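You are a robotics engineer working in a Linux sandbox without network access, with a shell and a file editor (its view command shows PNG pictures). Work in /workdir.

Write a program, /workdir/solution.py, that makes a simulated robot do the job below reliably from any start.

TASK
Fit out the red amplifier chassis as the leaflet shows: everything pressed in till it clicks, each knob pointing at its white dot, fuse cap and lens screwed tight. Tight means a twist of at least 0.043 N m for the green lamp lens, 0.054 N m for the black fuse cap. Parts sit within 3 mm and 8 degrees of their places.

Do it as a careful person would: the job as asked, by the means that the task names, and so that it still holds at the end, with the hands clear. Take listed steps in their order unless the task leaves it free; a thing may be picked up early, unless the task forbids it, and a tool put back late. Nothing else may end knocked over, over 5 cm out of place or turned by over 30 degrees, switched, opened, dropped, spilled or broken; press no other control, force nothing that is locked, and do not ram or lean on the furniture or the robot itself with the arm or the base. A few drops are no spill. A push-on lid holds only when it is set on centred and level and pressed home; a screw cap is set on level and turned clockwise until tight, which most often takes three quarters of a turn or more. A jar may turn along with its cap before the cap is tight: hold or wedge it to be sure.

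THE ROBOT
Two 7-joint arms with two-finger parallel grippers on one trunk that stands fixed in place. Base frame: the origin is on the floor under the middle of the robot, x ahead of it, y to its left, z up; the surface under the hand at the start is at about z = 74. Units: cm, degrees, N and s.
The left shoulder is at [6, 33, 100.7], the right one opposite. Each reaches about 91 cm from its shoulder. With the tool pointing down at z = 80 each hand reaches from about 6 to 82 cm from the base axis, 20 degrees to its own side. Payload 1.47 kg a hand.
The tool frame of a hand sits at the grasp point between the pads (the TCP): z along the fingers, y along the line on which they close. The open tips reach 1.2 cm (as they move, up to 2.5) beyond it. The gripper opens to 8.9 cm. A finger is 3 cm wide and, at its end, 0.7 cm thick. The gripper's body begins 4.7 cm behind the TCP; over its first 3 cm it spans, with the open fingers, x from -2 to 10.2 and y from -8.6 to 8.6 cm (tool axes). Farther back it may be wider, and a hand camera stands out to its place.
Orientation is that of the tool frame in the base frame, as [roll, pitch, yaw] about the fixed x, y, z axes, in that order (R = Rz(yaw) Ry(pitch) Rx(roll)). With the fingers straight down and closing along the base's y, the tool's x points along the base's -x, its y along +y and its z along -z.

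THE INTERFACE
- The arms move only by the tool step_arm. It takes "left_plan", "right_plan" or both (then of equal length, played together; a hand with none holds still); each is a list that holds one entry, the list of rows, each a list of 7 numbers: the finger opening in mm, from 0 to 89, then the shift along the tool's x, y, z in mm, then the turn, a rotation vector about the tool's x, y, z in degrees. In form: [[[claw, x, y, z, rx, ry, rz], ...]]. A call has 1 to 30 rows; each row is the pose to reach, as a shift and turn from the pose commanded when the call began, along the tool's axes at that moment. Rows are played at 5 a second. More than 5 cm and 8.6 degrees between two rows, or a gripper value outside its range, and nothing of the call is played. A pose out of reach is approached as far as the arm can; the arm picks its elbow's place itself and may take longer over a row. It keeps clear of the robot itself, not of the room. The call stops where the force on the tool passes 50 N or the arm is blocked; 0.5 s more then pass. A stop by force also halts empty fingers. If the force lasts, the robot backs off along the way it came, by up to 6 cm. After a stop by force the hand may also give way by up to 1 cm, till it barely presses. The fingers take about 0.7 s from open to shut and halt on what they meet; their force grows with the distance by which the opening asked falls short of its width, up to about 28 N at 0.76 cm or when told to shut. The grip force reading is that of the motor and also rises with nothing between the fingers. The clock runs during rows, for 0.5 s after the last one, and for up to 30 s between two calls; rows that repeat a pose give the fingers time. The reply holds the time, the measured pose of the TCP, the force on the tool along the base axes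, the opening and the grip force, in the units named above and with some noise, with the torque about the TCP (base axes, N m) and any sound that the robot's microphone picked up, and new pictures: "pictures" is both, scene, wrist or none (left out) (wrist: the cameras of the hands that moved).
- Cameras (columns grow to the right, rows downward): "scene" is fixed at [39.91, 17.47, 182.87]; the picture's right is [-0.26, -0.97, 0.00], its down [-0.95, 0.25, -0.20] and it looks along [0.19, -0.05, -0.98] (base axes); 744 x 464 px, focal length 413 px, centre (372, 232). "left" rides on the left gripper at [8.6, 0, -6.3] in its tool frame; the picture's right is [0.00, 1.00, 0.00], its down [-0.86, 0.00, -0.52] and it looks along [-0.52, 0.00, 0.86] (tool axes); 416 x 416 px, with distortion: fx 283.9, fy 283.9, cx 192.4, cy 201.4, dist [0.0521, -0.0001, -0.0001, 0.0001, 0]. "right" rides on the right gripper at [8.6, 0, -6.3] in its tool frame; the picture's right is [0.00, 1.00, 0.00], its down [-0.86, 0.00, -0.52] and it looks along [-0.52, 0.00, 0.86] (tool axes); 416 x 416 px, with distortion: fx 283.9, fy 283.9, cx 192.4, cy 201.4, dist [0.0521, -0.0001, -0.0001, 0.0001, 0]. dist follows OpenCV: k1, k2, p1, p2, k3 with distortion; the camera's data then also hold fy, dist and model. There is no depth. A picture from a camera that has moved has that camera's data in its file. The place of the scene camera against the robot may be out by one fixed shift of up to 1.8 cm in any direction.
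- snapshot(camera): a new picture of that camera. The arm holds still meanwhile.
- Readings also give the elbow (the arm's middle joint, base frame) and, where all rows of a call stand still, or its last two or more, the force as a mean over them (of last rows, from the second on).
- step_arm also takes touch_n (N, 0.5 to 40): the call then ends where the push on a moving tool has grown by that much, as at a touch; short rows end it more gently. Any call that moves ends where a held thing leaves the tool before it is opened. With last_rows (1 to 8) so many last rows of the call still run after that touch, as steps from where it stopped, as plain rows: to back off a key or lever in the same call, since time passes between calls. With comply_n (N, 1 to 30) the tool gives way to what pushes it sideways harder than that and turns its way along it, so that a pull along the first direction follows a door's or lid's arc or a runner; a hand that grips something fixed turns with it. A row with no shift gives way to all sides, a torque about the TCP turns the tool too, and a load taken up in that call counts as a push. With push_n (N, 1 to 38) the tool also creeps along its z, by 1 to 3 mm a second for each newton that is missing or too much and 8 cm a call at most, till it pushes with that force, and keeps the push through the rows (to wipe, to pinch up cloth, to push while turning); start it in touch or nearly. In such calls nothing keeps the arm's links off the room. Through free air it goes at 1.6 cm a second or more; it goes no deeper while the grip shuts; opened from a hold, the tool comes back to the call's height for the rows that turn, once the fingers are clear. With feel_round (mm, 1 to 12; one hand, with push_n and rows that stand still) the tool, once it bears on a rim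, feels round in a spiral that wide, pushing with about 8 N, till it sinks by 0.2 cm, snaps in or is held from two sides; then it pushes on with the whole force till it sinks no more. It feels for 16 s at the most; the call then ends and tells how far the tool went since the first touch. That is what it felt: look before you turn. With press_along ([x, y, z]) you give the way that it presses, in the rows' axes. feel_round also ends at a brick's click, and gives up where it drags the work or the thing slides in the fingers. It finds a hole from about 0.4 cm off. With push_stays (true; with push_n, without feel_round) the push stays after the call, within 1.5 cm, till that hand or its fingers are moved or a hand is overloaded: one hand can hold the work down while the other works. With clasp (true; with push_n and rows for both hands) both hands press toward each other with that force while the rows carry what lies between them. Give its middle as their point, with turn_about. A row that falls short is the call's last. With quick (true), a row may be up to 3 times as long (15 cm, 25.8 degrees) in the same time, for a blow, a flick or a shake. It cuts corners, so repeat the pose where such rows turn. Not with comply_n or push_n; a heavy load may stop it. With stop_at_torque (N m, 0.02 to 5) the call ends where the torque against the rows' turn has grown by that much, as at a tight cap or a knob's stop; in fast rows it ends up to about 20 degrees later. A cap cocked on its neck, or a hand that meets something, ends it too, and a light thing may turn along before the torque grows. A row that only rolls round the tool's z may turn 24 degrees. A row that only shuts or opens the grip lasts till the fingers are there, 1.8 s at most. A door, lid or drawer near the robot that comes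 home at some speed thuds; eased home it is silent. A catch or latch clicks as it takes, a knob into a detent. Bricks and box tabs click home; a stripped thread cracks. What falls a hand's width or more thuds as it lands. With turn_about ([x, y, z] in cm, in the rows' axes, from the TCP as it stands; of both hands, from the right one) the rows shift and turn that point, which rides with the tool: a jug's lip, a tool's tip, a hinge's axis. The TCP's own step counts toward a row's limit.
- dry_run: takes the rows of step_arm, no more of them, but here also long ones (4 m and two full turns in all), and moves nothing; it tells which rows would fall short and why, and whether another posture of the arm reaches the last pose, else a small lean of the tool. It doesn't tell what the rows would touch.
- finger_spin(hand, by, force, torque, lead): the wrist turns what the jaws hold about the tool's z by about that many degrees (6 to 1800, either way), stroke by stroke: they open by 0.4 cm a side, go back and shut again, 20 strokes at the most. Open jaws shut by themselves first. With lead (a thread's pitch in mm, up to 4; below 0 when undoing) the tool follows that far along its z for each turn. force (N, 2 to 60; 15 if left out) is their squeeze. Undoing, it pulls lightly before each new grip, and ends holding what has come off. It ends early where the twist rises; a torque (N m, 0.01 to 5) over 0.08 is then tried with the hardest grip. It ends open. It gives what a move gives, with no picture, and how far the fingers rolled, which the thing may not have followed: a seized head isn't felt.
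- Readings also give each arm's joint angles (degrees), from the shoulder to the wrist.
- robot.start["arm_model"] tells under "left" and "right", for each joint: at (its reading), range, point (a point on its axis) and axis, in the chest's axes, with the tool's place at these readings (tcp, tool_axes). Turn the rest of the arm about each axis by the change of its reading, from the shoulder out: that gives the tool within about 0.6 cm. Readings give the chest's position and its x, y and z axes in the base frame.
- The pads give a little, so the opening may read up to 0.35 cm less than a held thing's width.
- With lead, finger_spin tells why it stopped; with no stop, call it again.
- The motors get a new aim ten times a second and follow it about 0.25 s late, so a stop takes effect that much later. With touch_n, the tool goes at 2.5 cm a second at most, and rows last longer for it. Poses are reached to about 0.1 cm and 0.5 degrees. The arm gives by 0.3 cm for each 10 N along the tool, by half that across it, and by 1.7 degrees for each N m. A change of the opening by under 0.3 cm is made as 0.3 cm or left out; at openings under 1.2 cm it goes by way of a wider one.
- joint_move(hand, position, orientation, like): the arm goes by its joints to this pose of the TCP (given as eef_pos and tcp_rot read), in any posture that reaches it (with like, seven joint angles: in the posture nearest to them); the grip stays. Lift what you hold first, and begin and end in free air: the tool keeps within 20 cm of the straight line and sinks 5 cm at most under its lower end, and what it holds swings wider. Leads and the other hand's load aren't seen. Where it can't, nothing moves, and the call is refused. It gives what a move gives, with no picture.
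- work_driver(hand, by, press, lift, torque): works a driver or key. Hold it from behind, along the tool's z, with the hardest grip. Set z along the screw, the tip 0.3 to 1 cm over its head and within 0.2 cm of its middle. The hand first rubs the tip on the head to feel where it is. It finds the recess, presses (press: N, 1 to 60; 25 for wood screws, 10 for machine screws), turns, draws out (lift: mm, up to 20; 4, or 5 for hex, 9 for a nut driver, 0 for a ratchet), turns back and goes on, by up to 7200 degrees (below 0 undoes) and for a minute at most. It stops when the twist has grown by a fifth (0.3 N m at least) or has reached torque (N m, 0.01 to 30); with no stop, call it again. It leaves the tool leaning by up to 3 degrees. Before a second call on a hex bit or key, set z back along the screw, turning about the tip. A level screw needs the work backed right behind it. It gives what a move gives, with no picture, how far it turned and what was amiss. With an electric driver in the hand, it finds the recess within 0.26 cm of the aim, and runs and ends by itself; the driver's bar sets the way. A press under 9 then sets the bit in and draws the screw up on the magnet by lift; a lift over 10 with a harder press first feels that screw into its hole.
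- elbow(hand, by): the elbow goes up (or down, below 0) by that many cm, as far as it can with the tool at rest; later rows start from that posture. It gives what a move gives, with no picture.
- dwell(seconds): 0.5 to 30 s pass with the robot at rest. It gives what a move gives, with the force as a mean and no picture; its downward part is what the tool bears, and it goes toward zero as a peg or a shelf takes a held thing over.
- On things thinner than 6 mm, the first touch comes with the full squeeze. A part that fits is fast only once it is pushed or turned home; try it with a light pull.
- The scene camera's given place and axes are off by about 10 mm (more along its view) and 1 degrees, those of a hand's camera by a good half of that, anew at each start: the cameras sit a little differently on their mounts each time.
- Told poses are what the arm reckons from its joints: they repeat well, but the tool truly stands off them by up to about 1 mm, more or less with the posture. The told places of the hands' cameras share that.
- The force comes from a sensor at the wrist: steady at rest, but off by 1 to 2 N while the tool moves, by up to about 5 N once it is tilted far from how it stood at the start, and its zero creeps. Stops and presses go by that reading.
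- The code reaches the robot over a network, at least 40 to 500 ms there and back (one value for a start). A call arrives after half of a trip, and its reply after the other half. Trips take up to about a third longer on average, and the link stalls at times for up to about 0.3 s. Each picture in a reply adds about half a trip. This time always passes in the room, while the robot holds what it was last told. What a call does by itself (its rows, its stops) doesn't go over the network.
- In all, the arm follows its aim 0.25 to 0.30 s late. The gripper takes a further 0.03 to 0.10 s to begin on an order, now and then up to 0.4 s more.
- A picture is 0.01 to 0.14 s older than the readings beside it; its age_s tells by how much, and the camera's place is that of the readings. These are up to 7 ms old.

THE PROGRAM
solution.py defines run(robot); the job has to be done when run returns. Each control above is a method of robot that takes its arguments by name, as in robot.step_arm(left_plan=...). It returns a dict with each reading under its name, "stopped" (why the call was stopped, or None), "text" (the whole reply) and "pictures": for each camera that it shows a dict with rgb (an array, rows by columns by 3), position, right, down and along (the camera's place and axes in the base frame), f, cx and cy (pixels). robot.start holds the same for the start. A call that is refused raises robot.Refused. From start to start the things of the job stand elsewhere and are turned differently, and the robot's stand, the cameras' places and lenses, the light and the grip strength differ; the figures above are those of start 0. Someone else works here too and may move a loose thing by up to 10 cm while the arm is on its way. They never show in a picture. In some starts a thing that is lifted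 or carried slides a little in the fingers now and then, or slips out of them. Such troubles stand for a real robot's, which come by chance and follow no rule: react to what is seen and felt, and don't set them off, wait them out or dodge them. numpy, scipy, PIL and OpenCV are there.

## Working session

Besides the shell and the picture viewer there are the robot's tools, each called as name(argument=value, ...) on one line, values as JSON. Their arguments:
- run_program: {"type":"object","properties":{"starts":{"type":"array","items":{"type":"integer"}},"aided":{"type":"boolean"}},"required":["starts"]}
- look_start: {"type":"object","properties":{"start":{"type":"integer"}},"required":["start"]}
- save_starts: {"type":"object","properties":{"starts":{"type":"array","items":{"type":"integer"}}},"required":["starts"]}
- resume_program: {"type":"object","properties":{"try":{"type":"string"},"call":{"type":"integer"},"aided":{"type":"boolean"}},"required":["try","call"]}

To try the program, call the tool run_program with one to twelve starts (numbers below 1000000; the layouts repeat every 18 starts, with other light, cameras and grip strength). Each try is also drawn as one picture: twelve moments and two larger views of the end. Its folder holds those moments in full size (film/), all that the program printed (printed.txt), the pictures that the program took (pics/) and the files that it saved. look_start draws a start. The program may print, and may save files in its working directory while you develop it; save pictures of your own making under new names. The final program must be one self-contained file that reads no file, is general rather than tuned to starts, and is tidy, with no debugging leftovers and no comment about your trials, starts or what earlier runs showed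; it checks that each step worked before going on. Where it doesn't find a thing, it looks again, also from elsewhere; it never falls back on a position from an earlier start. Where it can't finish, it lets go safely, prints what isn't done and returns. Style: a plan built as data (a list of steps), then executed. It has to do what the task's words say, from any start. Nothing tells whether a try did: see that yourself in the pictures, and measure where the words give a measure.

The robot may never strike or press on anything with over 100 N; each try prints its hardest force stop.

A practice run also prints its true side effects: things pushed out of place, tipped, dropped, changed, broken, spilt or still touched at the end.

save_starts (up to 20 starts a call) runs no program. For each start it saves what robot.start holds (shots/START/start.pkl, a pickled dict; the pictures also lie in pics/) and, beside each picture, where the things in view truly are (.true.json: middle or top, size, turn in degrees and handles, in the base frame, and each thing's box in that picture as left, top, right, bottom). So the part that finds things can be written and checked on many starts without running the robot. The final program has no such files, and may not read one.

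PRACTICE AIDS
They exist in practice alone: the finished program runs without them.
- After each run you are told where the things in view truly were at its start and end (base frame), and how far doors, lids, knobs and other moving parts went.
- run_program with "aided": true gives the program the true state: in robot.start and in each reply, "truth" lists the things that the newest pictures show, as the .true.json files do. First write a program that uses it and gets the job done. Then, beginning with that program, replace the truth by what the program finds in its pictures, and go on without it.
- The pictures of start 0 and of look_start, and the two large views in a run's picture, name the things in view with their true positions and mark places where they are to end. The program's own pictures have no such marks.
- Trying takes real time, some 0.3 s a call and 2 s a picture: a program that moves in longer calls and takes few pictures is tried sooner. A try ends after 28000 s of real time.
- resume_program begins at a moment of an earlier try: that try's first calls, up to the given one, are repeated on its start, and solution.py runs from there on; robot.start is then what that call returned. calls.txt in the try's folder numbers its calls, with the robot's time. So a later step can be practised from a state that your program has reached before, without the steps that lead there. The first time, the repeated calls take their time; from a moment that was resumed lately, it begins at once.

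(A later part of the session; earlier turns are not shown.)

run_program(starts=[18,19,20,21,23,24,25,26,27,34], aided=true)

```text
start 18: the program ran to its end; ended at 70 s after 61 calls; force stops 0; side effects: none; picture: runs/018_start18/film.png
truly, at the start (base frame, cm): red amplifier chassis middle [75.2, 15.7, 79.5], turned -95.0 degrees; white cartridge fuse middle [52.5, -8.0, 75.6], turned -90.0 degrees; small preamp valve middle [63.6, 14.7, 75.0], turned -90.0 degrees; silver shielding can middle [50.0, 42.4, 75.3], turned 128.0 degrees; small preamp valve middle [44.4, 27.0, 75.0], turned -178.0 degrees; silver shielding can middle [42.4, 21.0, 75.3], turned -83.0 degrees; small preamp valve middle [45.4, 44.9, 75.0], turned -167.0 degrees; silver shielding can middle [57.3, 39.9, 75.3], turned 111.0 degrees; black-based output valve middle [52.5, 17.0, 78.8], turned -90.0 degrees; black-based output valve middle [46.9, -8.9, 75.5], turned 138.0 degrees; tan-based rectifier valve middle [60.1, -15.2, 75.8], turned -113.0 degrees; blue filter capacitor middle [52.5, -2.8, 78.1], turned -90.0 degrees; cream pointer knob middle [46.8, 22.4, 75.0], turned -161.0 degrees; cream pointer knob middle [45.8, 14.8, 75.0], turned -97.0 degrees; cream pointer knob middle [45.0, 10.2, 75.0], turned -77.0 degrees; cream pointer knob middle [45.1, 5.4, 75.0], turned -72.0 degrees
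truly, at the end (base frame, cm): red amplifier chassis middle [75.2, 15.7, 79.5], turned -95.0 degrees; small preamp valve middle [63.6, 14.7, 75.0], turned -90.0 degrees; silver shielding can middle [50.0, 42.4, 75.3], turned 128.0 degrees; small preamp valve middle [44.4, 27.0, 75.0], turned -178.0 degrees; silver shielding can middle [42.4, 21.0, 75.3], turned -83.0 degrees; silver shielding can middle [57.3, 39.9, 75.3], turned 111.0 degrees; black-based output valve middle [52.5, 17.0, 78.8], turned -90.0 degrees; black-based output valve middle [46.9, -8.9, 75.5], turned 138.0 degrees; tan-based rectifier valve middle [60.1, -15.2, 75.8], turned -113.0 degrees; blue filter capacitor middle [52.5, -2.8, 78.1], turned -90.0 degrees; cream pointer knob middle [46.8, 22.4, 75.0], turned -161.0 degrees; cream pointer knob middle [45.8, 14.8, 75.0], turned -97.0 degrees; cream pointer knob middle [45.0, 10.2, 75.0], turned -77.0 degrees; cream pointer knob middle [45.1, 5.4, 75.0], turned -72.0 degrees; cream pointer knob middle [44.2, 0.1, 75.0], turned -30.0 degrees; green lamp lens middle [50.1, -16.1, 74.8], turned -176.0 degrees

start 19: the program ran to its end; ended at 63 s after 58 calls; force stops 0; side effects: none; picture: runs/018_start19/film.png
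truly, at the start (base frame, cm): red amplifier chassis middle [72.0, 21.9, 79.5], turned 88.0 degrees; white cartridge fuse middle [52.5, -3.0, 75.6], turned -90.0 degrees; small preamp valve middle [52.5, 48.6, 75.0], turned 93.0 degrees; silver shielding can middle [47.6, 48.6, 75.3], turned 37.0 degrees; small preamp valve middle [56.2, 35.9, 75.0], turned 77.0 degrees; silver shielding can middle [50.2, 42.5, 75.3], turned -179.0 degrees; small preamp valve middle [42.7, 44.4, 75.0], turned -145.0 degrees; silver shielding can middle [45.2, 33.3, 75.3], turned 10.0 degrees; black-based output valve middle [52.5, 22.0, 78.8], turned -90.0 degrees; black-based output valve middle [52.5, 15.4, 78.8], turned -90.0 degrees; tan-based rectifier valve middle [64.3, -11.5, 75.8], turned -111.0 degrees; blue filter capacitor middle [45.2, -14.5, 75.7], turned 75.0 degrees; cream pointer knob middle [45.6, 26.6, 75.0], turned -74.0 degrees; cream pointer knob middle [46.0, 21.1, 75.0], turned -23.0 degrees; cream pointer knob middle [43.2, 15.5, 75.0], turned -84.0 degrees; cream pointer knob middle [46.8, 10.6, 75.0], turned -64.0 degrees
truly, at the end (base frame, cm): red amplifier chassis middle [72.0, 21.9, 79.5], turned 88.0 degrees; small preamp valve middle [56.2, 35.9, 75.0], turned 77.0 degrees; silver shielding can middle [50.2, 42.5, 75.3], turned -179.0 degrees; silver shielding can middle [45.2, 33.3, 75.3], turned 10.0 degrees; black-based output valve middle [52.5, 22.0, 78.8], turned -90.0 degrees; black-based output valve middle [52.5, 15.4, 78.8], turned -90.0 degrees; tan-based rectifier valve middle [64.3, -11.5, 75.8], turned -111.0 degrees; blue filter capacitor middle [45.2, -14.5, 75.7], turned 75.0 degrees; cream pointer knob middle [45.6, 26.6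, 75.0], turned -74.0 degrees; cream pointer knob middle [46.0, 21.1, 75.0], turned -23.0 degrees; cream pointer knob middle [43.2, 15.5, 75.0], turned -84.0 degrees; cream pointer knob middle [46.8, 10.6, 75.0], turned -64.0 degrees; cream pointer knob middle [43.5, 3.8, 75.0], turned -38.0 degrees; green lamp lens middle [45.7, -1.1, 74.8], turned -25.0 degrees; black fuse cap middle [47.4, -6.3, 75.2], turned 108.0 degrees; amplifier leaflet middle [100.9, 29.1, 87.3], turned -102.0 degrees

start 20: the program ran to its end; ended at 61 s after 59 calls; force stops 0; side effects: none; picture: runs/018_start20/film.png
truly, at the start (base frame, cm): red amplifier chassis middle [84.6, 14.7, 79.5], turned 100.0 degrees; white cartridge fuse middle [62.5, -8.0, 75.6], turned -90.0 degrees; small preamp valve middle [66.2, 35.1, 75.0], turned -19.0 degrees; silver shielding can middle [55.4, 42.9, 75.3], turned -63.0 degrees; small preamp valve middle [55.8, 12.8, 75.0], turned -55.0 degrees; silver shielding can middle [53.9, 33.3, 75.3], turned -143.0 degrees; small preamp valve middle [63.8, 39.8, 75.0], turned -116.0 degrees; silver shielding can middle [55.8, 26.7, 77.1], turned -90.0 degrees; black-based output valve middle [62.5, 17.0, 78.8], turned -90.0 degrees; black-based output valve middle [67.0, 12.1, 75.6], turned -96.0 degrees; tan-based rectifier valve middle [62.5, 3.8, 79.7], turned -90.0 degrees; blue filter capacitor middle [71.9, -14.6, 75.7], turned 156.0 degrees; cream pointer knob middle [54.2, 20.4, 75.0], turned 2.0 degrees; cream pointer knob middle [54.1, 15.9, 75.0], turned -92.0 degrees; cream pointer knob middle [51.9, 10.4, 75.0], turned 173.0 degrees; cream pointer knob middle [55.9, 5.0, 75.0], turned -64.0 degrees
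truly, at the end (base frame, cm): red amplifier chassis middle [84.6, 14.7, 79.5], turned 100.0 degrees; small preamp valve middle [66.2, 35.1, 75.0], turned -19.0 degrees; silver shielding can middle [55.4, 42.9, 75.3], turned -63.0 degrees; small preamp valve middle [55.8, 12.8, 75.0], turned -55.0 degrees; small preamp valve middle [63.8, 39.8, 75.0], turned -116.0 degrees; silver shielding can middle [55.8, 26.7, 77.1], turned -90.0 degrees; black-based output valve middle [62.5, 17.0, 78.8], turned -90.0 degrees; black-based output valve middle [67.0, 12.1, 75.6], turned -96.0 degrees; tan-based rectifier valve middle [62.5, 3.8, 79.7], turned -90.0 degrees; blue filter capacitor middle [71.9, -14.6, 75.7], turned 156.0 degrees; cream pointer knob middle [54.2, 20.4, 75.0], turned 2.0 degrees; cream pointer knob middle [54.1, 15.9, 75.0], turned -92.0 degrees; cream pointer knob middle [51.9, 10.4, 75.0], turned 173.0 degrees; cream pointer knob middle [55.9, 5.0, 75.0], turned -64.0 degrees; cream pointer knob middle [53.9, -4.6, 75.0], turned 179.0 degrees; green lamp lens middle [61.4, -16.3, 74.8], turned 52.0 degrees

start 21: the program ran to its end; ended at 69 s after 63 calls; force stops 0; side effects: none; picture: runs/018_start21/film.png
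truly, at the start (base frame, cm): red amplifier chassis middle [78.7, 21.9, 79.5], turned -110.0 degrees; white cartridge fuse middle [57.5, -3.0, 75.6], turned -90.0 degrees; small preamp valve middle [54.3, 41.5, 75.0], turned -5.0 degrees; silver shielding can middle [47.8, 42.1, 75.3], turned 164.0 degrees; small preamp valve middle [48.8, 48.2, 75.0], turned -45.0 degrees; silver shielding can middle [53.4, 32.3, 75.3], turned -93.0 degrees; small preamp valve middle [46.3, 29.9, 75.0], turned -70.0 degrees; silver shielding can middle [46.5, 35.0, 75.3], turned 20.0 degrees; black-based output valve middle [57.5, 22.0, 78.8], turned -90.0 degrees; black-based output valve middle [57.2, -8.5, 75.5], turned -122.0 degrees; tan-based rectifier valve middle [57.5, 8.8, 79.7], turned -90.0 degrees; blue filter capacitor middle [57.5, 2.2, 78.1], turned -90.0 degrees; cream pointer knob middle [52.6, 24.9, 75.0], turned 94.0 degrees; cream pointer knob middle [51.8, 20.7, 75.0], turned -102.0 degrees; cream pointer knob middle [51.6, 15.2, 75.0], turned -89.0 degrees; cream pointer knob middle [51.0, 10.5, 75.0], turned 123.0 degrees
truly, at the end (base frame, cm): red amplifier chassis middle [78.7, 21.9, 79.5], turned -110.0 degrees; small preamp valve middle [48.8, 48.2, 75.0], turned -45.0 degrees; silver shielding can middle [53.4, 32.3, 75.3], turned -93.0 degrees; small preamp valve middle [46.3, 29.9, 75.0], turned -70.0 degrees; black-based output valve middle [57.5, 22.0, 78.8], turned -90.0 degrees; black-based output valve middle [57.2, -8.5, 75.5], turned -122.0 degrees; tan-based rectifier valve middle [57.5, 8.8, 79.7], turned -90.0 degrees; blue filter capacitor middle [57.5, 2.2, 78.1], turned -90.0 degrees; cream pointer knob middle [52.6, 24.9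, 75.0], turned 94.0 degrees; cream pointer knob middle [51.8, 20.7, 75.0], turned -102.0 degrees; cream pointer knob middle [51.6, 15.2, 75.0], turned -89.0 degrees; cream pointer knob middle [51.0, 10.5, 75.0], turned 123.0 degrees; cream pointer knob middle [50.2, 2.9, 75.0], turned -108.0 degrees; green lamp lens middle [51.1, -1.7, 74.8], turned -110.0 degrees; black fuse cap middle [49.1, -8.5, 75.2], turned -86.0 degrees; amplifier leaflet middle [108.4, 29.6, 87.3], turned -94.0 degrees

start 23: the program ran to its end; ended at 87 s after 60 calls; force stops 0; side effects: none; picture: runs/018_start23/film.png
truly, at the start (base frame, cm): red amplifier chassis middle [72.6, 16.2, 79.5], turned -92.0 degrees; white cartridge fuse middle [52.5, -8.0, 75.6], turned -90.0 degrees; small preamp valve middle [45.1, 36.9, 75.0], turned -161.0 degrees; silver shielding can middle [62.3, 43.8, 75.3], turned -141.0 degrees; small preamp valve middle [43.2, 24.1, 75.0], turned 129.0 degrees; silver shielding can middle [45.8, 32.1, 77.1], turned -90.0 degrees; small preamp valve middle [47.4, 27.9, 75.0], turned 155.0 degrees; silver shielding can middle [43.9, 45.4, 75.3], turned 105.0 degrees; black-based output valve middle [52.5, 17.0, 78.8], turned -90.0 degrees; black-based output valve middle [52.5, 39.2, 75.5], turned 77.0 degrees; tan-based rectifier valve middle [61.6, -13.0, 75.8], turned 0.0 degrees; blue filter capacitor middle [52.5, -2.8, 78.1], turned -90.0 degrees; cream pointer knob middle [48.8, 22.9, 75.0], turned -20.0 degrees; cream pointer knob middle [44.3, 16.4, 75.0], turned -131.0 degrees; cream pointer knob middle [44.6, 11.5, 75.0], turned -67.0 degrees; cream pointer knob middle [45.3, 6.2, 75.0], turned -74.0 degrees
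truly, at the end (base frame, cm): red amplifier chassis middle [72.6, 16.2, 79.5], turned -92.0 degrees; small preamp valve middle [45.1, 36.9, 75.0], turned -161.0 degrees; silver shielding can middle [62.3, 43.8, 75.3], turned -141.0 degrees; small preamp valve middle [43.2, 24.1, 75.0], turned 129.0 degrees; silver shielding can middle [45.8, 32.1, 77.1], turned -90.0 degrees; small preamp valve middle [47.4, 27.9, 75.0], turned 155.0 degrees; black-based output valve middle [52.5, 17.0, 78.8], turned -90.0 degrees; black-based output valve middle [52.5, 39.2, 75.5], turned 77.0 degrees; tan-based rectifier valve middle [61.6, -13.0, 75.8], turned 0.0 degrees; blue filter capacitor middle [52.5, -2.8, 78.1], turned -90.0 degrees; cream pointer knob middle [48.8, 22.9, 75.0], turned -20.0 degrees; cream pointer knob middle [44.3, 16.4, 75.0], turned -131.0 degrees; cream pointer knob middle [44.6, 11.5, 75.0], turned -67.0 degrees; cream pointer knob middle [45.3, 6.2, 75.0], turned -74.0 degrees; cream pointer knob middle [46.4, -5.6, 75.0], turned -127.0 degrees; green lamp lens middle [54.0, -19.1, 74.8], turned -159.0 degrees

start 24: the program ran to its end; ended at 64 s after 58 calls; force stops 0; side effects: none; picture: runs/018_start24/film.png
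truly, at the start (base frame, cm): red amplifier chassis middle [78.1, 12.4, 79.5], turned -87.0 degrees; white cartridge fuse middle [62.5, -8.0, 75.6], turned -90.0 degrees; small preamp valve middle [69.9, 39.7, 75.0], turned 66.0 degrees; silver shielding can middle [63.8, 38.8, 75.3], turned 19.0 degrees; small preamp valve middle [53.1, 34.7, 75.0], turned -24.0 degrees; silver shielding can middle [59.1, 42.5, 75.3], turned -15.0 degrees; small preamp valve middle [62.5, 23.1, 77.7], turned -90.0 degrees; silver shielding can middle [55.1, 40.5, 75.3], turned -156.0 degrees; black-based output valve middle [62.5, 17.0, 78.8], turned -90.0 degrees; black-based output valve middle [62.5, 10.4, 78.8], turned -90.0 degrees; tan-based rectifier valve middle [62.5, 3.8, 79.7], turned -90.0 degrees; blue filter capacitor middle [60.1, -14.1, 75.7], turned 85.0 degrees; cream pointer knob middle [54.1, 20.8, 75.0], turned -77.0 degrees; cream pointer knob middle [52.5, 16.0, 75.0], turned 2.0 degrees; cream pointer knob middle [55.6, 1.7, 75.0], turned -59.0 degrees; cream pointer knob middle [54.3, 9.0, 75.0], turned -92.0 degrees
truly, at the end (base frame, cm): red amplifier chassis middle [78.1, 12.4, 79.5], turned -87.0 degrees; small preamp valve middle [69.9, 39.7, 75.0], turned 66.0 degrees; silver shielding can middle [63.8, 38.8, 75.3], turned 19.0 degrees; small preamp valve middle [62.5, 23.1, 77.7], turned -90.0 degrees; black-based output valve middle [62.5, 17.0, 78.8], turned -90.0 degrees; black-based output valve middle [62.5, 10.4, 78.8], turned -90.0 degrees; tan-based rectifier valve middle [62.5, 3.8, 79.7], turned -90.0 degrees; blue filter capacitor middle [60.1, -14.1, 75.7], turned 85.0 degrees; cream pointer knob middle [54.1, 20.8, 75.0],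 turned -77.0 degrees; cream pointer knob middle [52.5, 16.0, 75.0], turned 2.0 degrees; cream pointer knob middle [55.6, 1.7, 75.0], turned -59.0 degrees; cream pointer knob middle [54.3, 9.0, 75.0], turned -92.0 degrees; cream pointer knob middle [55.6, -3.3, 75.0], turned -163.0 degrees; green lamp lens middle [54.4, -13.6, 74.8], turned 165.0 degrees; black fuse cap middle [54.3, -8.9, 75.2], turned -46.0 degrees; amplifier leaflet middle [116.6, 16.8, 87.3], turned -73.0 degrees

start 25: the program ran to its end; ended at 74 s after 59 calls; force stops 0; side effects: none; picture: runs/018_start25/film.png
truly, at the start (base frame, cm): red amplifier chassis middle [80.1, 15.7, 79.5], turned 84.0 degrees; white cartridge fuse middle [57.5, -3.0, 75.6], turned -90.0 degrees; small preamp valve middle [55.2, 42.1, 75.0], turned 128.0 degrees; silver shielding can middle [54.4, 47.9, 75.3], turned 95.0 degrees; small preamp valve middle [49.7, 48.7, 75.0], turned -142.0 degrees; silver shielding can middle [59.0, 49.2, 75.3], turned 141.0 degrees; small preamp valve middle [60.9, 38.2, 75.0], turned -88.0 degrees; silver shielding can middle [48.9, 32.9, 75.3], turned 53.0 degrees; black-based output valve middle [52.6, -1.1, 75.5], turned -176.0 degrees; black-based output valve middle [49.1, 40.6, 75.6], turned 160.0 degrees; tan-based rectifier valve middle [57.5, 8.8, 79.7], turned -90.0 degrees; blue filter capacitor middle [60.5, -8.4, 75.7], turned -38.0 degrees; cream pointer knob middle [51.1, 26.6, 75.0], turned -83.0 degrees; cream pointer knob middle [49.7, 20.6, 75.0], turned -106.0 degrees; cream pointer knob middle [49.9, 15.4, 75.0], turned -86.0 degrees; cream pointer knob middle [51.5, 11.4, 75.0], turned -71.0 degrees
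truly, at the end (base frame, cm): red amplifier chassis middle [80.1, 15.7, 79.5], turned 84.0 degrees; small preamp valve middle [55.2, 42.1, 75.0], turned 128.0 degrees; silver shielding can middle [54.4, 47.9, 75.3], turned 95.0 degrees; small preamp valve middle [49.7, 48.7, 75.0], turned -142.0 degrees; silver shielding can middle [59.0, 49.2, 75.3], turned 141.0 degrees; small preamp valve middle [60.9, 38.2, 75.0], turned -88.0 degrees; silver shielding can middle [48.9, 32.9, 75.3], turned 53.0 degrees; black-based output valve middle [52.6, -1.1, 75.5], turned -176.0 degrees; black-based output valve middle [49.1, 40.6, 75.6], turned 160.0 degrees; tan-based rectifier valve middle [57.5, 8.8, 79.7], turned -90.0 degrees; blue filter capacitor middle [60.5, -8.4, 75.7], turned -38.0 degrees; cream pointer knob middle [51.1, 26.6, 75.0], turned -83.0 degrees; cream pointer knob middle [49.7, 20.6, 75.0], turned -106.0 degrees; cream pointer knob middle [49.9, 15.4, 75.0], turned -86.0 degrees; cream pointer knob middle [51.5, 11.4, 75.0], turned -71.0 degrees; cream pointer knob middle [48.3, 2.1, 75.0], turned -98.0 degrees

start 26: the program ran to its end; ended at 63 s after 60 calls; force stops 0; side effects: none; picture: runs/018_start26/film.png
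truly, at the start (base frame, cm): red amplifier chassis middle [78.6, 20.8, 79.5], turned -80.0 degrees; white cartridge fuse middle [57.5, 2.0, 75.6], turned -90.0 degrees; small preamp valve middle [48.9, 26.8, 75.0], turned -42.0 degrees; silver shielding can middle [58.0, 53.2, 75.3], turned 113.0 degrees; small preamp valve middle [52.7, 46.6, 75.0], turned 94.0 degrees; silver shielding can middle [71.9, 48.1, 75.3], turned 0.0 degrees; small preamp valve middle [51.8, 53.4, 75.0], turned -1.0 degrees; silver shielding can middle [49.3, 36.4, 77.1], turned -113.0 degrees; black-based output valve middle [57.5, 27.0, 78.8], turned -90.0 degrees; black-based output valve middle [57.5, 20.4, 78.8], turned -90.0 degrees; tan-based rectifier valve middle [57.5, 13.8, 79.7], turned -90.0 degrees; blue filter capacitor middle [59.2, -2.7, 75.7], turned -106.0 degrees; cream pointer knob middle [51.1, 41.5, 75.0], turned 91.0 degrees; cream pointer knob middle [53.0, 26.6, 75.0], turned -7.0 degrees; cream pointer knob middle [51.0, 20.9, 75.0], turned -85.0 degrees; cream pointer knob middle [51.0, 16.3, 75.0], turned -43.0 degrees
truly, at the end (base frame, cm): red amplifier chassis middle [78.6, 20.8, 79.5], turned -80.0 degrees; small preamp valve middle [48.9, 26.8, 75.0], turned -42.0 degrees; silver shielding can middle [58.0, 53.2, 75.3], turned 113.0 degrees; silver shielding can middle [71.9, 48.1, 75.3], turned 0.0 degrees; silver shielding can middle [49.3, 36.4, 77.1], turned -113.0 degrees; black-based output valve middle [57.5, 27.0, 78.8], turned -90.0 degrees; black-based output valve middle [57.5, 20.4, 78.8], turned -90.0 degrees; tan-based rectifier valve middle [57.5, 13.8, 79.7], turned -90.0 degrees; blue filter capacitor middle [59.2, -2.7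, 75.7], turned -106.0 degrees; cream pointer knob middle [51.1, 41.5, 75.0], turned 91.0 degrees; cream pointer knob middle [53.0, 26.6, 75.0], turned -7.0 degrees; cream pointer knob middle [51.0, 20.9, 75.0], turned -85.0 degrees; cream pointer knob middle [51.0, 16.3, 75.0], turned -43.0 degrees; cream pointer knob middle [51.7, 11.0, 75.0], turned -108.0 degrees; green lamp lens middle [48.8, 5.4, 74.8], turned 50.0 degrees; black fuse cap middle [49.5, -3.3, 75.2], turned -13.0 degrees

start 27: the program ran to its end; ended at 67 s after 60 calls; force stops 0; side effects: none; picture: runs/018_start27/film.png
truly, at the start (base frame, cm): red amplifier chassis middle [83.6, 15.5, 79.5], turned -78.0 degrees; white cartridge fuse middle [62.5, -8.0, 75.6], turned -90.0 degrees; small preamp valve middle [57.8, 43.8, 75.0], turned 5.0 degrees; silver shielding can middle [50.5, 39.0, 75.3], turned 167.0 degrees; small preamp valve middle [58.6, 37.0, 75.0], turned 106.0 degrees; silver shielding can middle [53.3, 26.8, 77.1], turned -86.0 degrees; small preamp valve middle [64.9, 42.9, 75.0], turned -10.0 degrees; silver shielding can middle [52.6, 46.7, 75.3], turned 175.0 degrees; black-based output valve middle [62.5, 17.0, 78.8], turned -90.0 degrees; black-based output valve middle [62.5, 10.4, 78.8], turned -90.0 degrees; tan-based rectifier valve middle [65.7, -14.9, 75.8], turned 95.0 degrees; blue filter capacitor middle [62.5, -2.8, 78.1], turned -90.0 degrees; cream pointer knob middle [57.1, 21.8, 75.0], turned 81.0 degrees; cream pointer knob middle [53.7, 15.3, 75.0], turned 123.0 degrees; cream pointer knob middle [54.9, 11.1, 75.0], turned -96.0 degrees; cream pointer knob middle [54.9, 6.1, 75.0], turned -56.0 degrees
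truly, at the end (base frame, cm): red amplifier chassis middle [83.6, 15.5, 79.5], turned -78.0 degrees; small preamp valve middle [57.8, 43.8, 75.0], turned 5.0 degrees; silver shielding can middle [50.5, 39.0, 75.3], turned 167.0 degrees; small preamp valve middle [58.6, 37.0, 75.0], turned 106.0 degrees; silver shielding can middle [53.3, 26.8, 77.1], turned -86.0 degrees; small preamp valve middle [64.9, 42.9, 75.0], turned -10.0 degrees; silver shielding can middle [52.6, 46.7, 75.3], turned 175.0 degrees; black-based output valve middle [62.5, 17.0, 78.8], turned -90.0 degrees; black-based output valve middle [62.5, 10.4, 78.8], turned -90.0 degrees; tan-based rectifier valve middle [65.7, -14.9, 75.8], turned 95.0 degrees; blue filter capacitor middle [62.5, -2.8, 78.1], turned -90.0 degrees; cream pointer knob middle [57.1, 21.8, 75.0], turned 81.0 degrees; cream pointer knob middle [53.7, 15.3, 75.0], turned 123.0 degrees; cream pointer knob middle [54.9, 11.1, 75.0], turned -96.0 degrees; cream pointer knob middle [54.9, 6.1, 75.0], turned -56.0 degrees; cream pointer knob middle [56.2, -6.2, 75.0], turned -115.0 degrees

start 34: the program ran to its end; ended at 64 s after 60 calls; force stops 0; side effects: none; picture: runs/018_start34/film.png
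truly, at the start (base frame, cm): red amplifier chassis middle [82.6, 21.8, 79.5], turned 92.0 degrees; white cartridge fuse middle [57.5, 2.0, 75.6], turned -90.0 degrees; small preamp valve middle [53.9, 44.9, 75.0], turned 79.0 degrees; silver shielding can middle [47.5, 46.1, 75.3], turned -125.0 degrees; small preamp valve middle [54.1, 40.3, 76.8], turned -59.0 degrees; silver shielding can middle [66.9, 43.7, 75.3], turned -73.0 degrees; small preamp valve middle [48.1, 35.8, 75.0], turned 144.0 degrees; silver shielding can middle [54.0, 53.4, 75.3], turned 173.0 degrees; black-based output valve middle [61.7, 13.1, 75.5], turned 165.0 degrees; black-based output valve middle [57.5, 20.4, 78.8], turned -90.0 degrees; tan-based rectifier valve middle [65.6, -1.7, 75.8], turned 175.0 degrees; blue filter capacitor middle [52.8, -3.8, 75.7], turned 165.0 degrees; cream pointer knob middle [51.0, 30.6, 75.0], turned -69.0 degrees; cream pointer knob middle [48.9, 26.1, 75.0], turned -112.0 degrees; cream pointer knob middle [49.2, 21.5, 75.0], turned -82.0 degrees; cream pointer knob middle [53.0, 16.1, 75.0], turned 156.0 degrees
truly, at the end (base frame, cm): red amplifier chassis middle [82.6, 21.8, 79.5], turned 92.0 degrees; silver shielding can middle [47.5, 46.1, 75.3], turned -125.0 degrees; silver shielding can middle [66.9, 43.7, 75.3], turned -73.0 degrees; silver shielding can middle [54.0, 53.4, 75.3], turned 173.0 degrees; black-based output valve middle [61.7, 13.1, 75.5], turned 165.0 degrees; black-based output valve middle [57.5, 20.4, 78.8], turned -90.0 degrees; tan-based rectifier valve middle [65.6, -1.7, 75.8], turned 175.0 degrees; blue filter capacitor middle [52.8, -3.8, 75.7], turned 165.0 degrees; cream pointer knob middle [48.9,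 26.1, 75.0], turned -112.0 degrees; cream pointer knob middle [49.2, 21.5, 75.0], turned -82.0 degrees; cream pointer knob middle [53.0, 16.1, 75.0], turned 156.0 degrees; cream pointer knob middle [50.5, 10.2, 75.0], turned -120.0 degrees; green lamp lens middle [47.3, 4.0, 74.8], turned 168.0 degrees; black fuse cap middle [51.4, 4.1, 75.2], turned 111.0 degrees
```

```bash
cd /workdir; grep -c . runs/018_*/log.txt | tr '\n' ' '; grep -A1 -E "TROUBLE|none" runs/018_*/log.txt | cut -c1-260
```

```text
runs/018_start18/log.txt:25 runs/018_start19/log.txt:25 runs/018_start20/log.txt:25 runs/018_start21/log.txt:25 runs/018_start23/log.txt:25 runs/018_start24/log.txt:25 runs/018_start25/log.txt:25 runs/018_start26/log.txt:25 runs/018_start27/log.txt:25 runs/018_start34/log.txt:25 
```

```bash
cd /workdir && ls && wc -l src/*.py && cat src/a_head.py src/c_things.py
```

```text
ba.py
cal0.pkl
cams0.pkl
carve.pkl
carve.py
common.py
kin_test.py
lg.py
m.py
mk.sh
mock.py
mont.py
ov.py
pics
runs
shots
solution.py
src
start0
t1.py
tr.py
   87 src/a_head.py
  197 src/b_robot.py
  141 src/c_things.py
  173 src/d_hand.py
   11 src/e1.py
   19 src/e2.py
   22 src/e3.py
   16 src/e4.py
   17 src/e5.py
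   73 src/e6.py
   12 src/e7.py
   20 src/e8.py
   29 src/e9.py
  131 src/e_plan.py
   41 src/x_exp.py
  131 src/x_hand.py
   47 src/x_kin.py
   69 src/x_lib.py
   21 src/x_log.py
 1257 total
"""Fits out the amplifier chassis as its leaflet shows. Lengths are in cm, angles in degrees."""
from dataclasses import dataclass, field

import cv2
import numpy as np
from scipy import ndimage
from scipy.optimize import least_squares
from scipy.spatial.transform import Rotation

HANDS = ("left", "right")
X, Y, Z = np.eye(3)


class Trouble(Exception):
    """A step did not go as planned."""


# ---------------------------------------------------------------- geometry

def unit(v):
    v = np.asarray(v, float)
    return v / np.linalg.norm(v, axis=-1, keepdims=True)


def turn(axis, degrees):
    return Rotation.from_rotvec(np.asarray(axis, float) * degrees, degrees=True).as_matrix()


def rotvec(R):
    return Rotation.from_matrix(R).as_rotvec(degrees=True)


def pose(p=(0, 0, 0), R=None):
    T = np.eye(4)
    T[:3, 3] = p
    if R is not None:
        T[:3, :3] = R
    return T


def inverse(T):
    return pose(-T[:3, :3].T @ T[:3, 3], T[:3, :3].T)


def apply(T, points):
    return np.asarray(points, float) @ T[:3, :3].T + T[:3, 3]


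def shifted(T, d):
    return pose(T[:3, 3] + d, T[:3, :3])


def between(A, B, t):
    """The pose at the fraction t of the straight way from A to B."""
    w = rotvec(A[:3, :3].T @ B[:3, :3])
    return pose(A[:3, 3] + t * (B[:3, 3] - A[:3, 3]), A[:3, :3] @ turn(w, t))


def apart(A, B):
    """Distance and angle between two poses."""
    return np.linalg.norm(A[:3, 3] - B[:3, 3]), np.linalg.norm(rotvec(A[:3, :3].T @ B[:3, :3]))


def along(p, axis):
    """A pose at p with its z along the axis and its y level."""
    z = unit(axis)
    y = Y if abs(z[2]) > 0.9 else unit(np.cross(Z, z))
    x = unit(np.cross(y, z))
    return pose(p, np.c_[x, np.cross(z, x), z])


def heading(v):
    return np.degrees(np.arctan2(v[1], v[0]))


def level(degrees):
    return np.array([np.cos(np.radians(degrees)), np.sin(np.radians(degrees)), 0.0])


def wrap(degrees):
    return (degrees + 180.0) % 360.0 - 180.0


def pointing(yaw, lean=0.0, roll=0.0):
    """Tool axes: fingers down, leant toward the heading yaw, camera ahead of them at roll 0."""
    return turn(Z, yaw) @ turn(Y, -lean) @ np.diag([1.0, -1.0, -1.0]) @ turn(Z, roll)



# ---------------------------------------------------------------- the things of the job

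@dataclass(frozen=True, eq=False)
class Kind:
    """A kind of part. Its frame lies at the middle of its foot, with z up its axis."""
    name: str
    count: int
    outline: tuple          # (height, radius) from the foot to the top
    width: float            # where the pads take it
    lows: tuple             # heights for the pads' lowest corner when it stands
    middles: tuple = ()     # heights for the middle of the pads when it lies
    rest: tuple = ()        # lying: height of the foot's middle, and slope of the axis
    holes: tuple = ()       # its holes in the rack, along the bench's y
    pins: float = 0.0       # how far its foot goes into such a hole

    @property
    def length(self):
        return self.outline[-1][0]

    @property
    def spheres(self):
        """Spheres (x, y, z, radius) that fill it."""
        heights, radii = np.array(self.outline).T
        z = np.linspace(0.4, self.length - 0.4, int(self.length) + 1)
        r = np.minimum(np.interp(z, heights, radii), np.minimum(z, self.length - z))
        body = np.c_[0 * z, 0 * z, z, r]
        return np.r_[body, [(0, 1.4, 1.5, 0.45), (0, -0.7, 1.4, 0.6)]] if self is KNOB else body


CAPACITOR = Kind("filter capacitor", 1, ((0, 0.95), (1.1, 0.95), (1.1, 1.55), (1.8, 1.55), (1.8, 1.75), (7.3, 1.75)),
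                 3.5, (3.4, 4.4), (4.2, 5.2), (1.75, 0), (5.2,), 1.1)
RECTIFIER = Kind("rectifier valve", 1, ((0, 0.95), (1.1, 0.95), (1.1, 1.65), (3.3, 1.65), (3.3, 1.5), (6.3, 1.95),
                                        (9.2, 1.45), (10.0, 1.0), (10.4, 0)),
                 3.9, (4.6,), (6.3,), (1.57, 2.8), (11.8,), 1.1)
OUTPUT = Kind("output valve", 2, ((0, 0.95), (1.1, 0.95), (1.1, 1.6), (3.2, 1.6), (3.2, 1.47), (7.6, 1.47),
                                  (8.3, 1.0), (8.6, 0)),
              2.95, (3.8, 4.8), (5.2, 6.0), (1.64, -1.6), (18.4, 25.0), 1.1)
PREAMP = Kind("preamp valve", 3, ((0, 0.6), (0.75, 0.6), (0.75, 1.0), (4.8, 1.0), (5.4, 0.6), (5.7, 0)),
              2.0, (1.9, 2.8), (3.0, 3.7), (1.0, 0), (31.0, 36.5, 42.0), 0.75)
CAN = Kind("shielding can", 3, ((0, 1.35), (6.2, 1.35)), 2.7, (2.4, 3.6), (3.4, 4.4), (1.35, 0))
FUSE = Kind("fuse", 1, ((0, 0.32), (3.2, 0.32)), 0.63, (2.0,), (2.4,), (0.32, 0), (0.0,), 1.6)
LENS = Kind("lamp lens", 1, ((0, 0.9), (0.8, 0.9), (0.8, 0.78), (1.15, 0.78), (1.6, 0.4)), 1.8, (0.2,))
CAP = Kind("fuse cap", 1, ((0, 0.9), (2.4, 0.9)), 1.8, (0.7,), (1.5,), (0.9, 0))
KNOB = Kind("knob", 5, ((0, 0.95), (0.9, 0.7), (2.0, 0.55)), 1.1, (0.9,))
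KINDS = (CAPACITOR, RECTIFIER, OUTPUT, PREAMP, CAN, FUSE, LENS, CAP, KNOB)


@dataclass(eq=False)
class Part:
    kind: Kind
    frame: np.ndarray
    fitted: bool = False

    @property
    def stands(self):
        return self.frame[2, 2] > 0.8

    @property
    def middle(self):
        return apply(self.frame, (0, 0, self.kind.length / 2))

    def solids(self):
        if self.kind is KNOB:
            return Solids([box((-0.56, -1.25, 0.8), (0.56, 1.85, 2), self.frame)], [cylinder(self.frame, 0.95, 0, 0.8)])
        outline = self.kind.outline
        return Solids((), [cylinder(self.frame, max(r, s), a, b)
                           for (a, r), (b, s) in zip(outline, outline[1:]) if b > a])


def lying(kind, place, yaw):
    """The frame of a part that lies on a level top with its middle over place and its top toward yaw."""
    height, slope = kind.rest
    R = turn(Z, yaw) @ turn(Y, 90 - slope)
    return pose(np.asarray(place) - level(yaw) * kind.length / 2 + height * Z, R)


@dataclass(frozen=True)
class Step:
    """One step of the leaflet; seat is where the part's foot ends, in the chassis's frame."""
    name: str
    kind: Kind
    seat: tuple
    travel: float           # from the first touch to the seat
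    torque: float = 0.0     # N m, for what is screwed


RACK_TOP = 1.6
DECK = 5.8
VALVE_ROW, CONTROL_ROW = 0.6, -6.3
PREAMPS = (-18.0, -11.8, -5.6)
SHAFTS = (-18.5, -12.9, -7.3, -1.7, 3.9)
OCTALS = ((-16.5, 6.9), (17.5, VALVE_ROW), (9.5, VALVE_ROW), (2.0, VALVE_ROW))
LAMP, FUSE_HOLDER = (11.0, CONTROL_ROW), (17.5, CONTROL_ROW)

PLAN = [
    Step("filter capacitor", CAPACITOR, (*OCTALS[0], 6.0), 1.1),
    Step("rectifier valve", RECTIFIER, (*OCTALS[1], 6.0), 1.1),
    *[Step(f"output valve {n}", OUTPUT, (*at, 6.0), 1.1) for n, at in enumerate(OCTALS[2:], 1)],
    *[Step(f"preamp valve {n}", PREAMP, (x, VALVE_ROW, 5.95), 0.75) for n, x in enumerate(PREAMPS, 1)],
    *[Step(f"shielding can {n}", CAN, (x, VALVE_ROW, 5.95), 5.7) for n, x in enumerate(PREAMPS, 1)],
    Step("fuse", FUSE, (*FUSE_HOLDER, 6.0), 1.75),
    Step("lamp lens", LENS, (*LAMP, 6.0), 1.3, 0.043),
    Step("fuse cap", CAP, (*FUSE_HOLDER, 7.1), 2.1, 0.054),
    *[Step(f"knob {n}", KNOB, (x, CONTROL_ROW, 6.1), 1.05) for n, x in enumerate(SHAFTS, 1)],
]

# The bench top and the rack, in the bench's frame: on the top, under the fuse's hole of the rack.
BENCH = ((-11.5, -13.5, -4), (76, 56.5, 0))
RACK = ((-1.9, -2, 0), (1.9, 44.5, RACK_TOP))


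class World:
    """What is known of the workplace."""

    def __init__(self, bench, chassis):
        self.bench, self.chassis, self.parts = bench, chassis, []

    def room(self):
        boxes = [BENCH, RACK, ((-90, 57, -74), (90, 90, 150)), ((-13, -90, -74), (90, -14.5, 70)),
                 ((36, -14, 0), (76, 57, 30))]
        return Solids([box(*b, self.bench) for b in boxes] + [box((-20, -48, 60), (17, 48, 74))])

    def bare_chassis(self):
        boxes = [((-22, -10, 0), (22, 10, DECK)), ((9, 6, DECK), (18.4, 8.6, 11)), ((9.8, 4.9, DECK), (17.6, 9.7, 10.3)),
                 ((-5.8, 6, DECK), (1.2, 8.6, 9.8)), ((-5.2, 4.9, DECK), (0.6, 9.7, 9.3))]
        posts = [(at, 1.75, 7.1) for at in OCTALS] + [((x, VALVE_ROW), 1.1, 6.7) for x in PREAMPS]
        posts += [((x, CONTROL_ROW), 0.3, 7.15) for x in SHAFTS]
        posts += [(LAMP, 0.7, 6.55), (LAMP, 0.35, 7.3), (FUSE_HOLDER, 1.1, 7.1), (FUSE_HOLDER, 0.66, 7.75)]
        return Solids([box(*b, self.chassis) for b in boxes],
                      [cylinder(self.chassis @ pose((*at, 0)), r, DECK, top) for at, r, top in posts])

    def solids(self, without=()):
        return sum((p.solids() for p in self.parts if p not in without), self.room() + self.bare_chassis())

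    def seat(self, step):
        return self.chassis @ pose(step.seat)

    def loose(self, kind=None):
        return [p for p in self.parts if not p.fitted and kind in (None, p.kind)]
```

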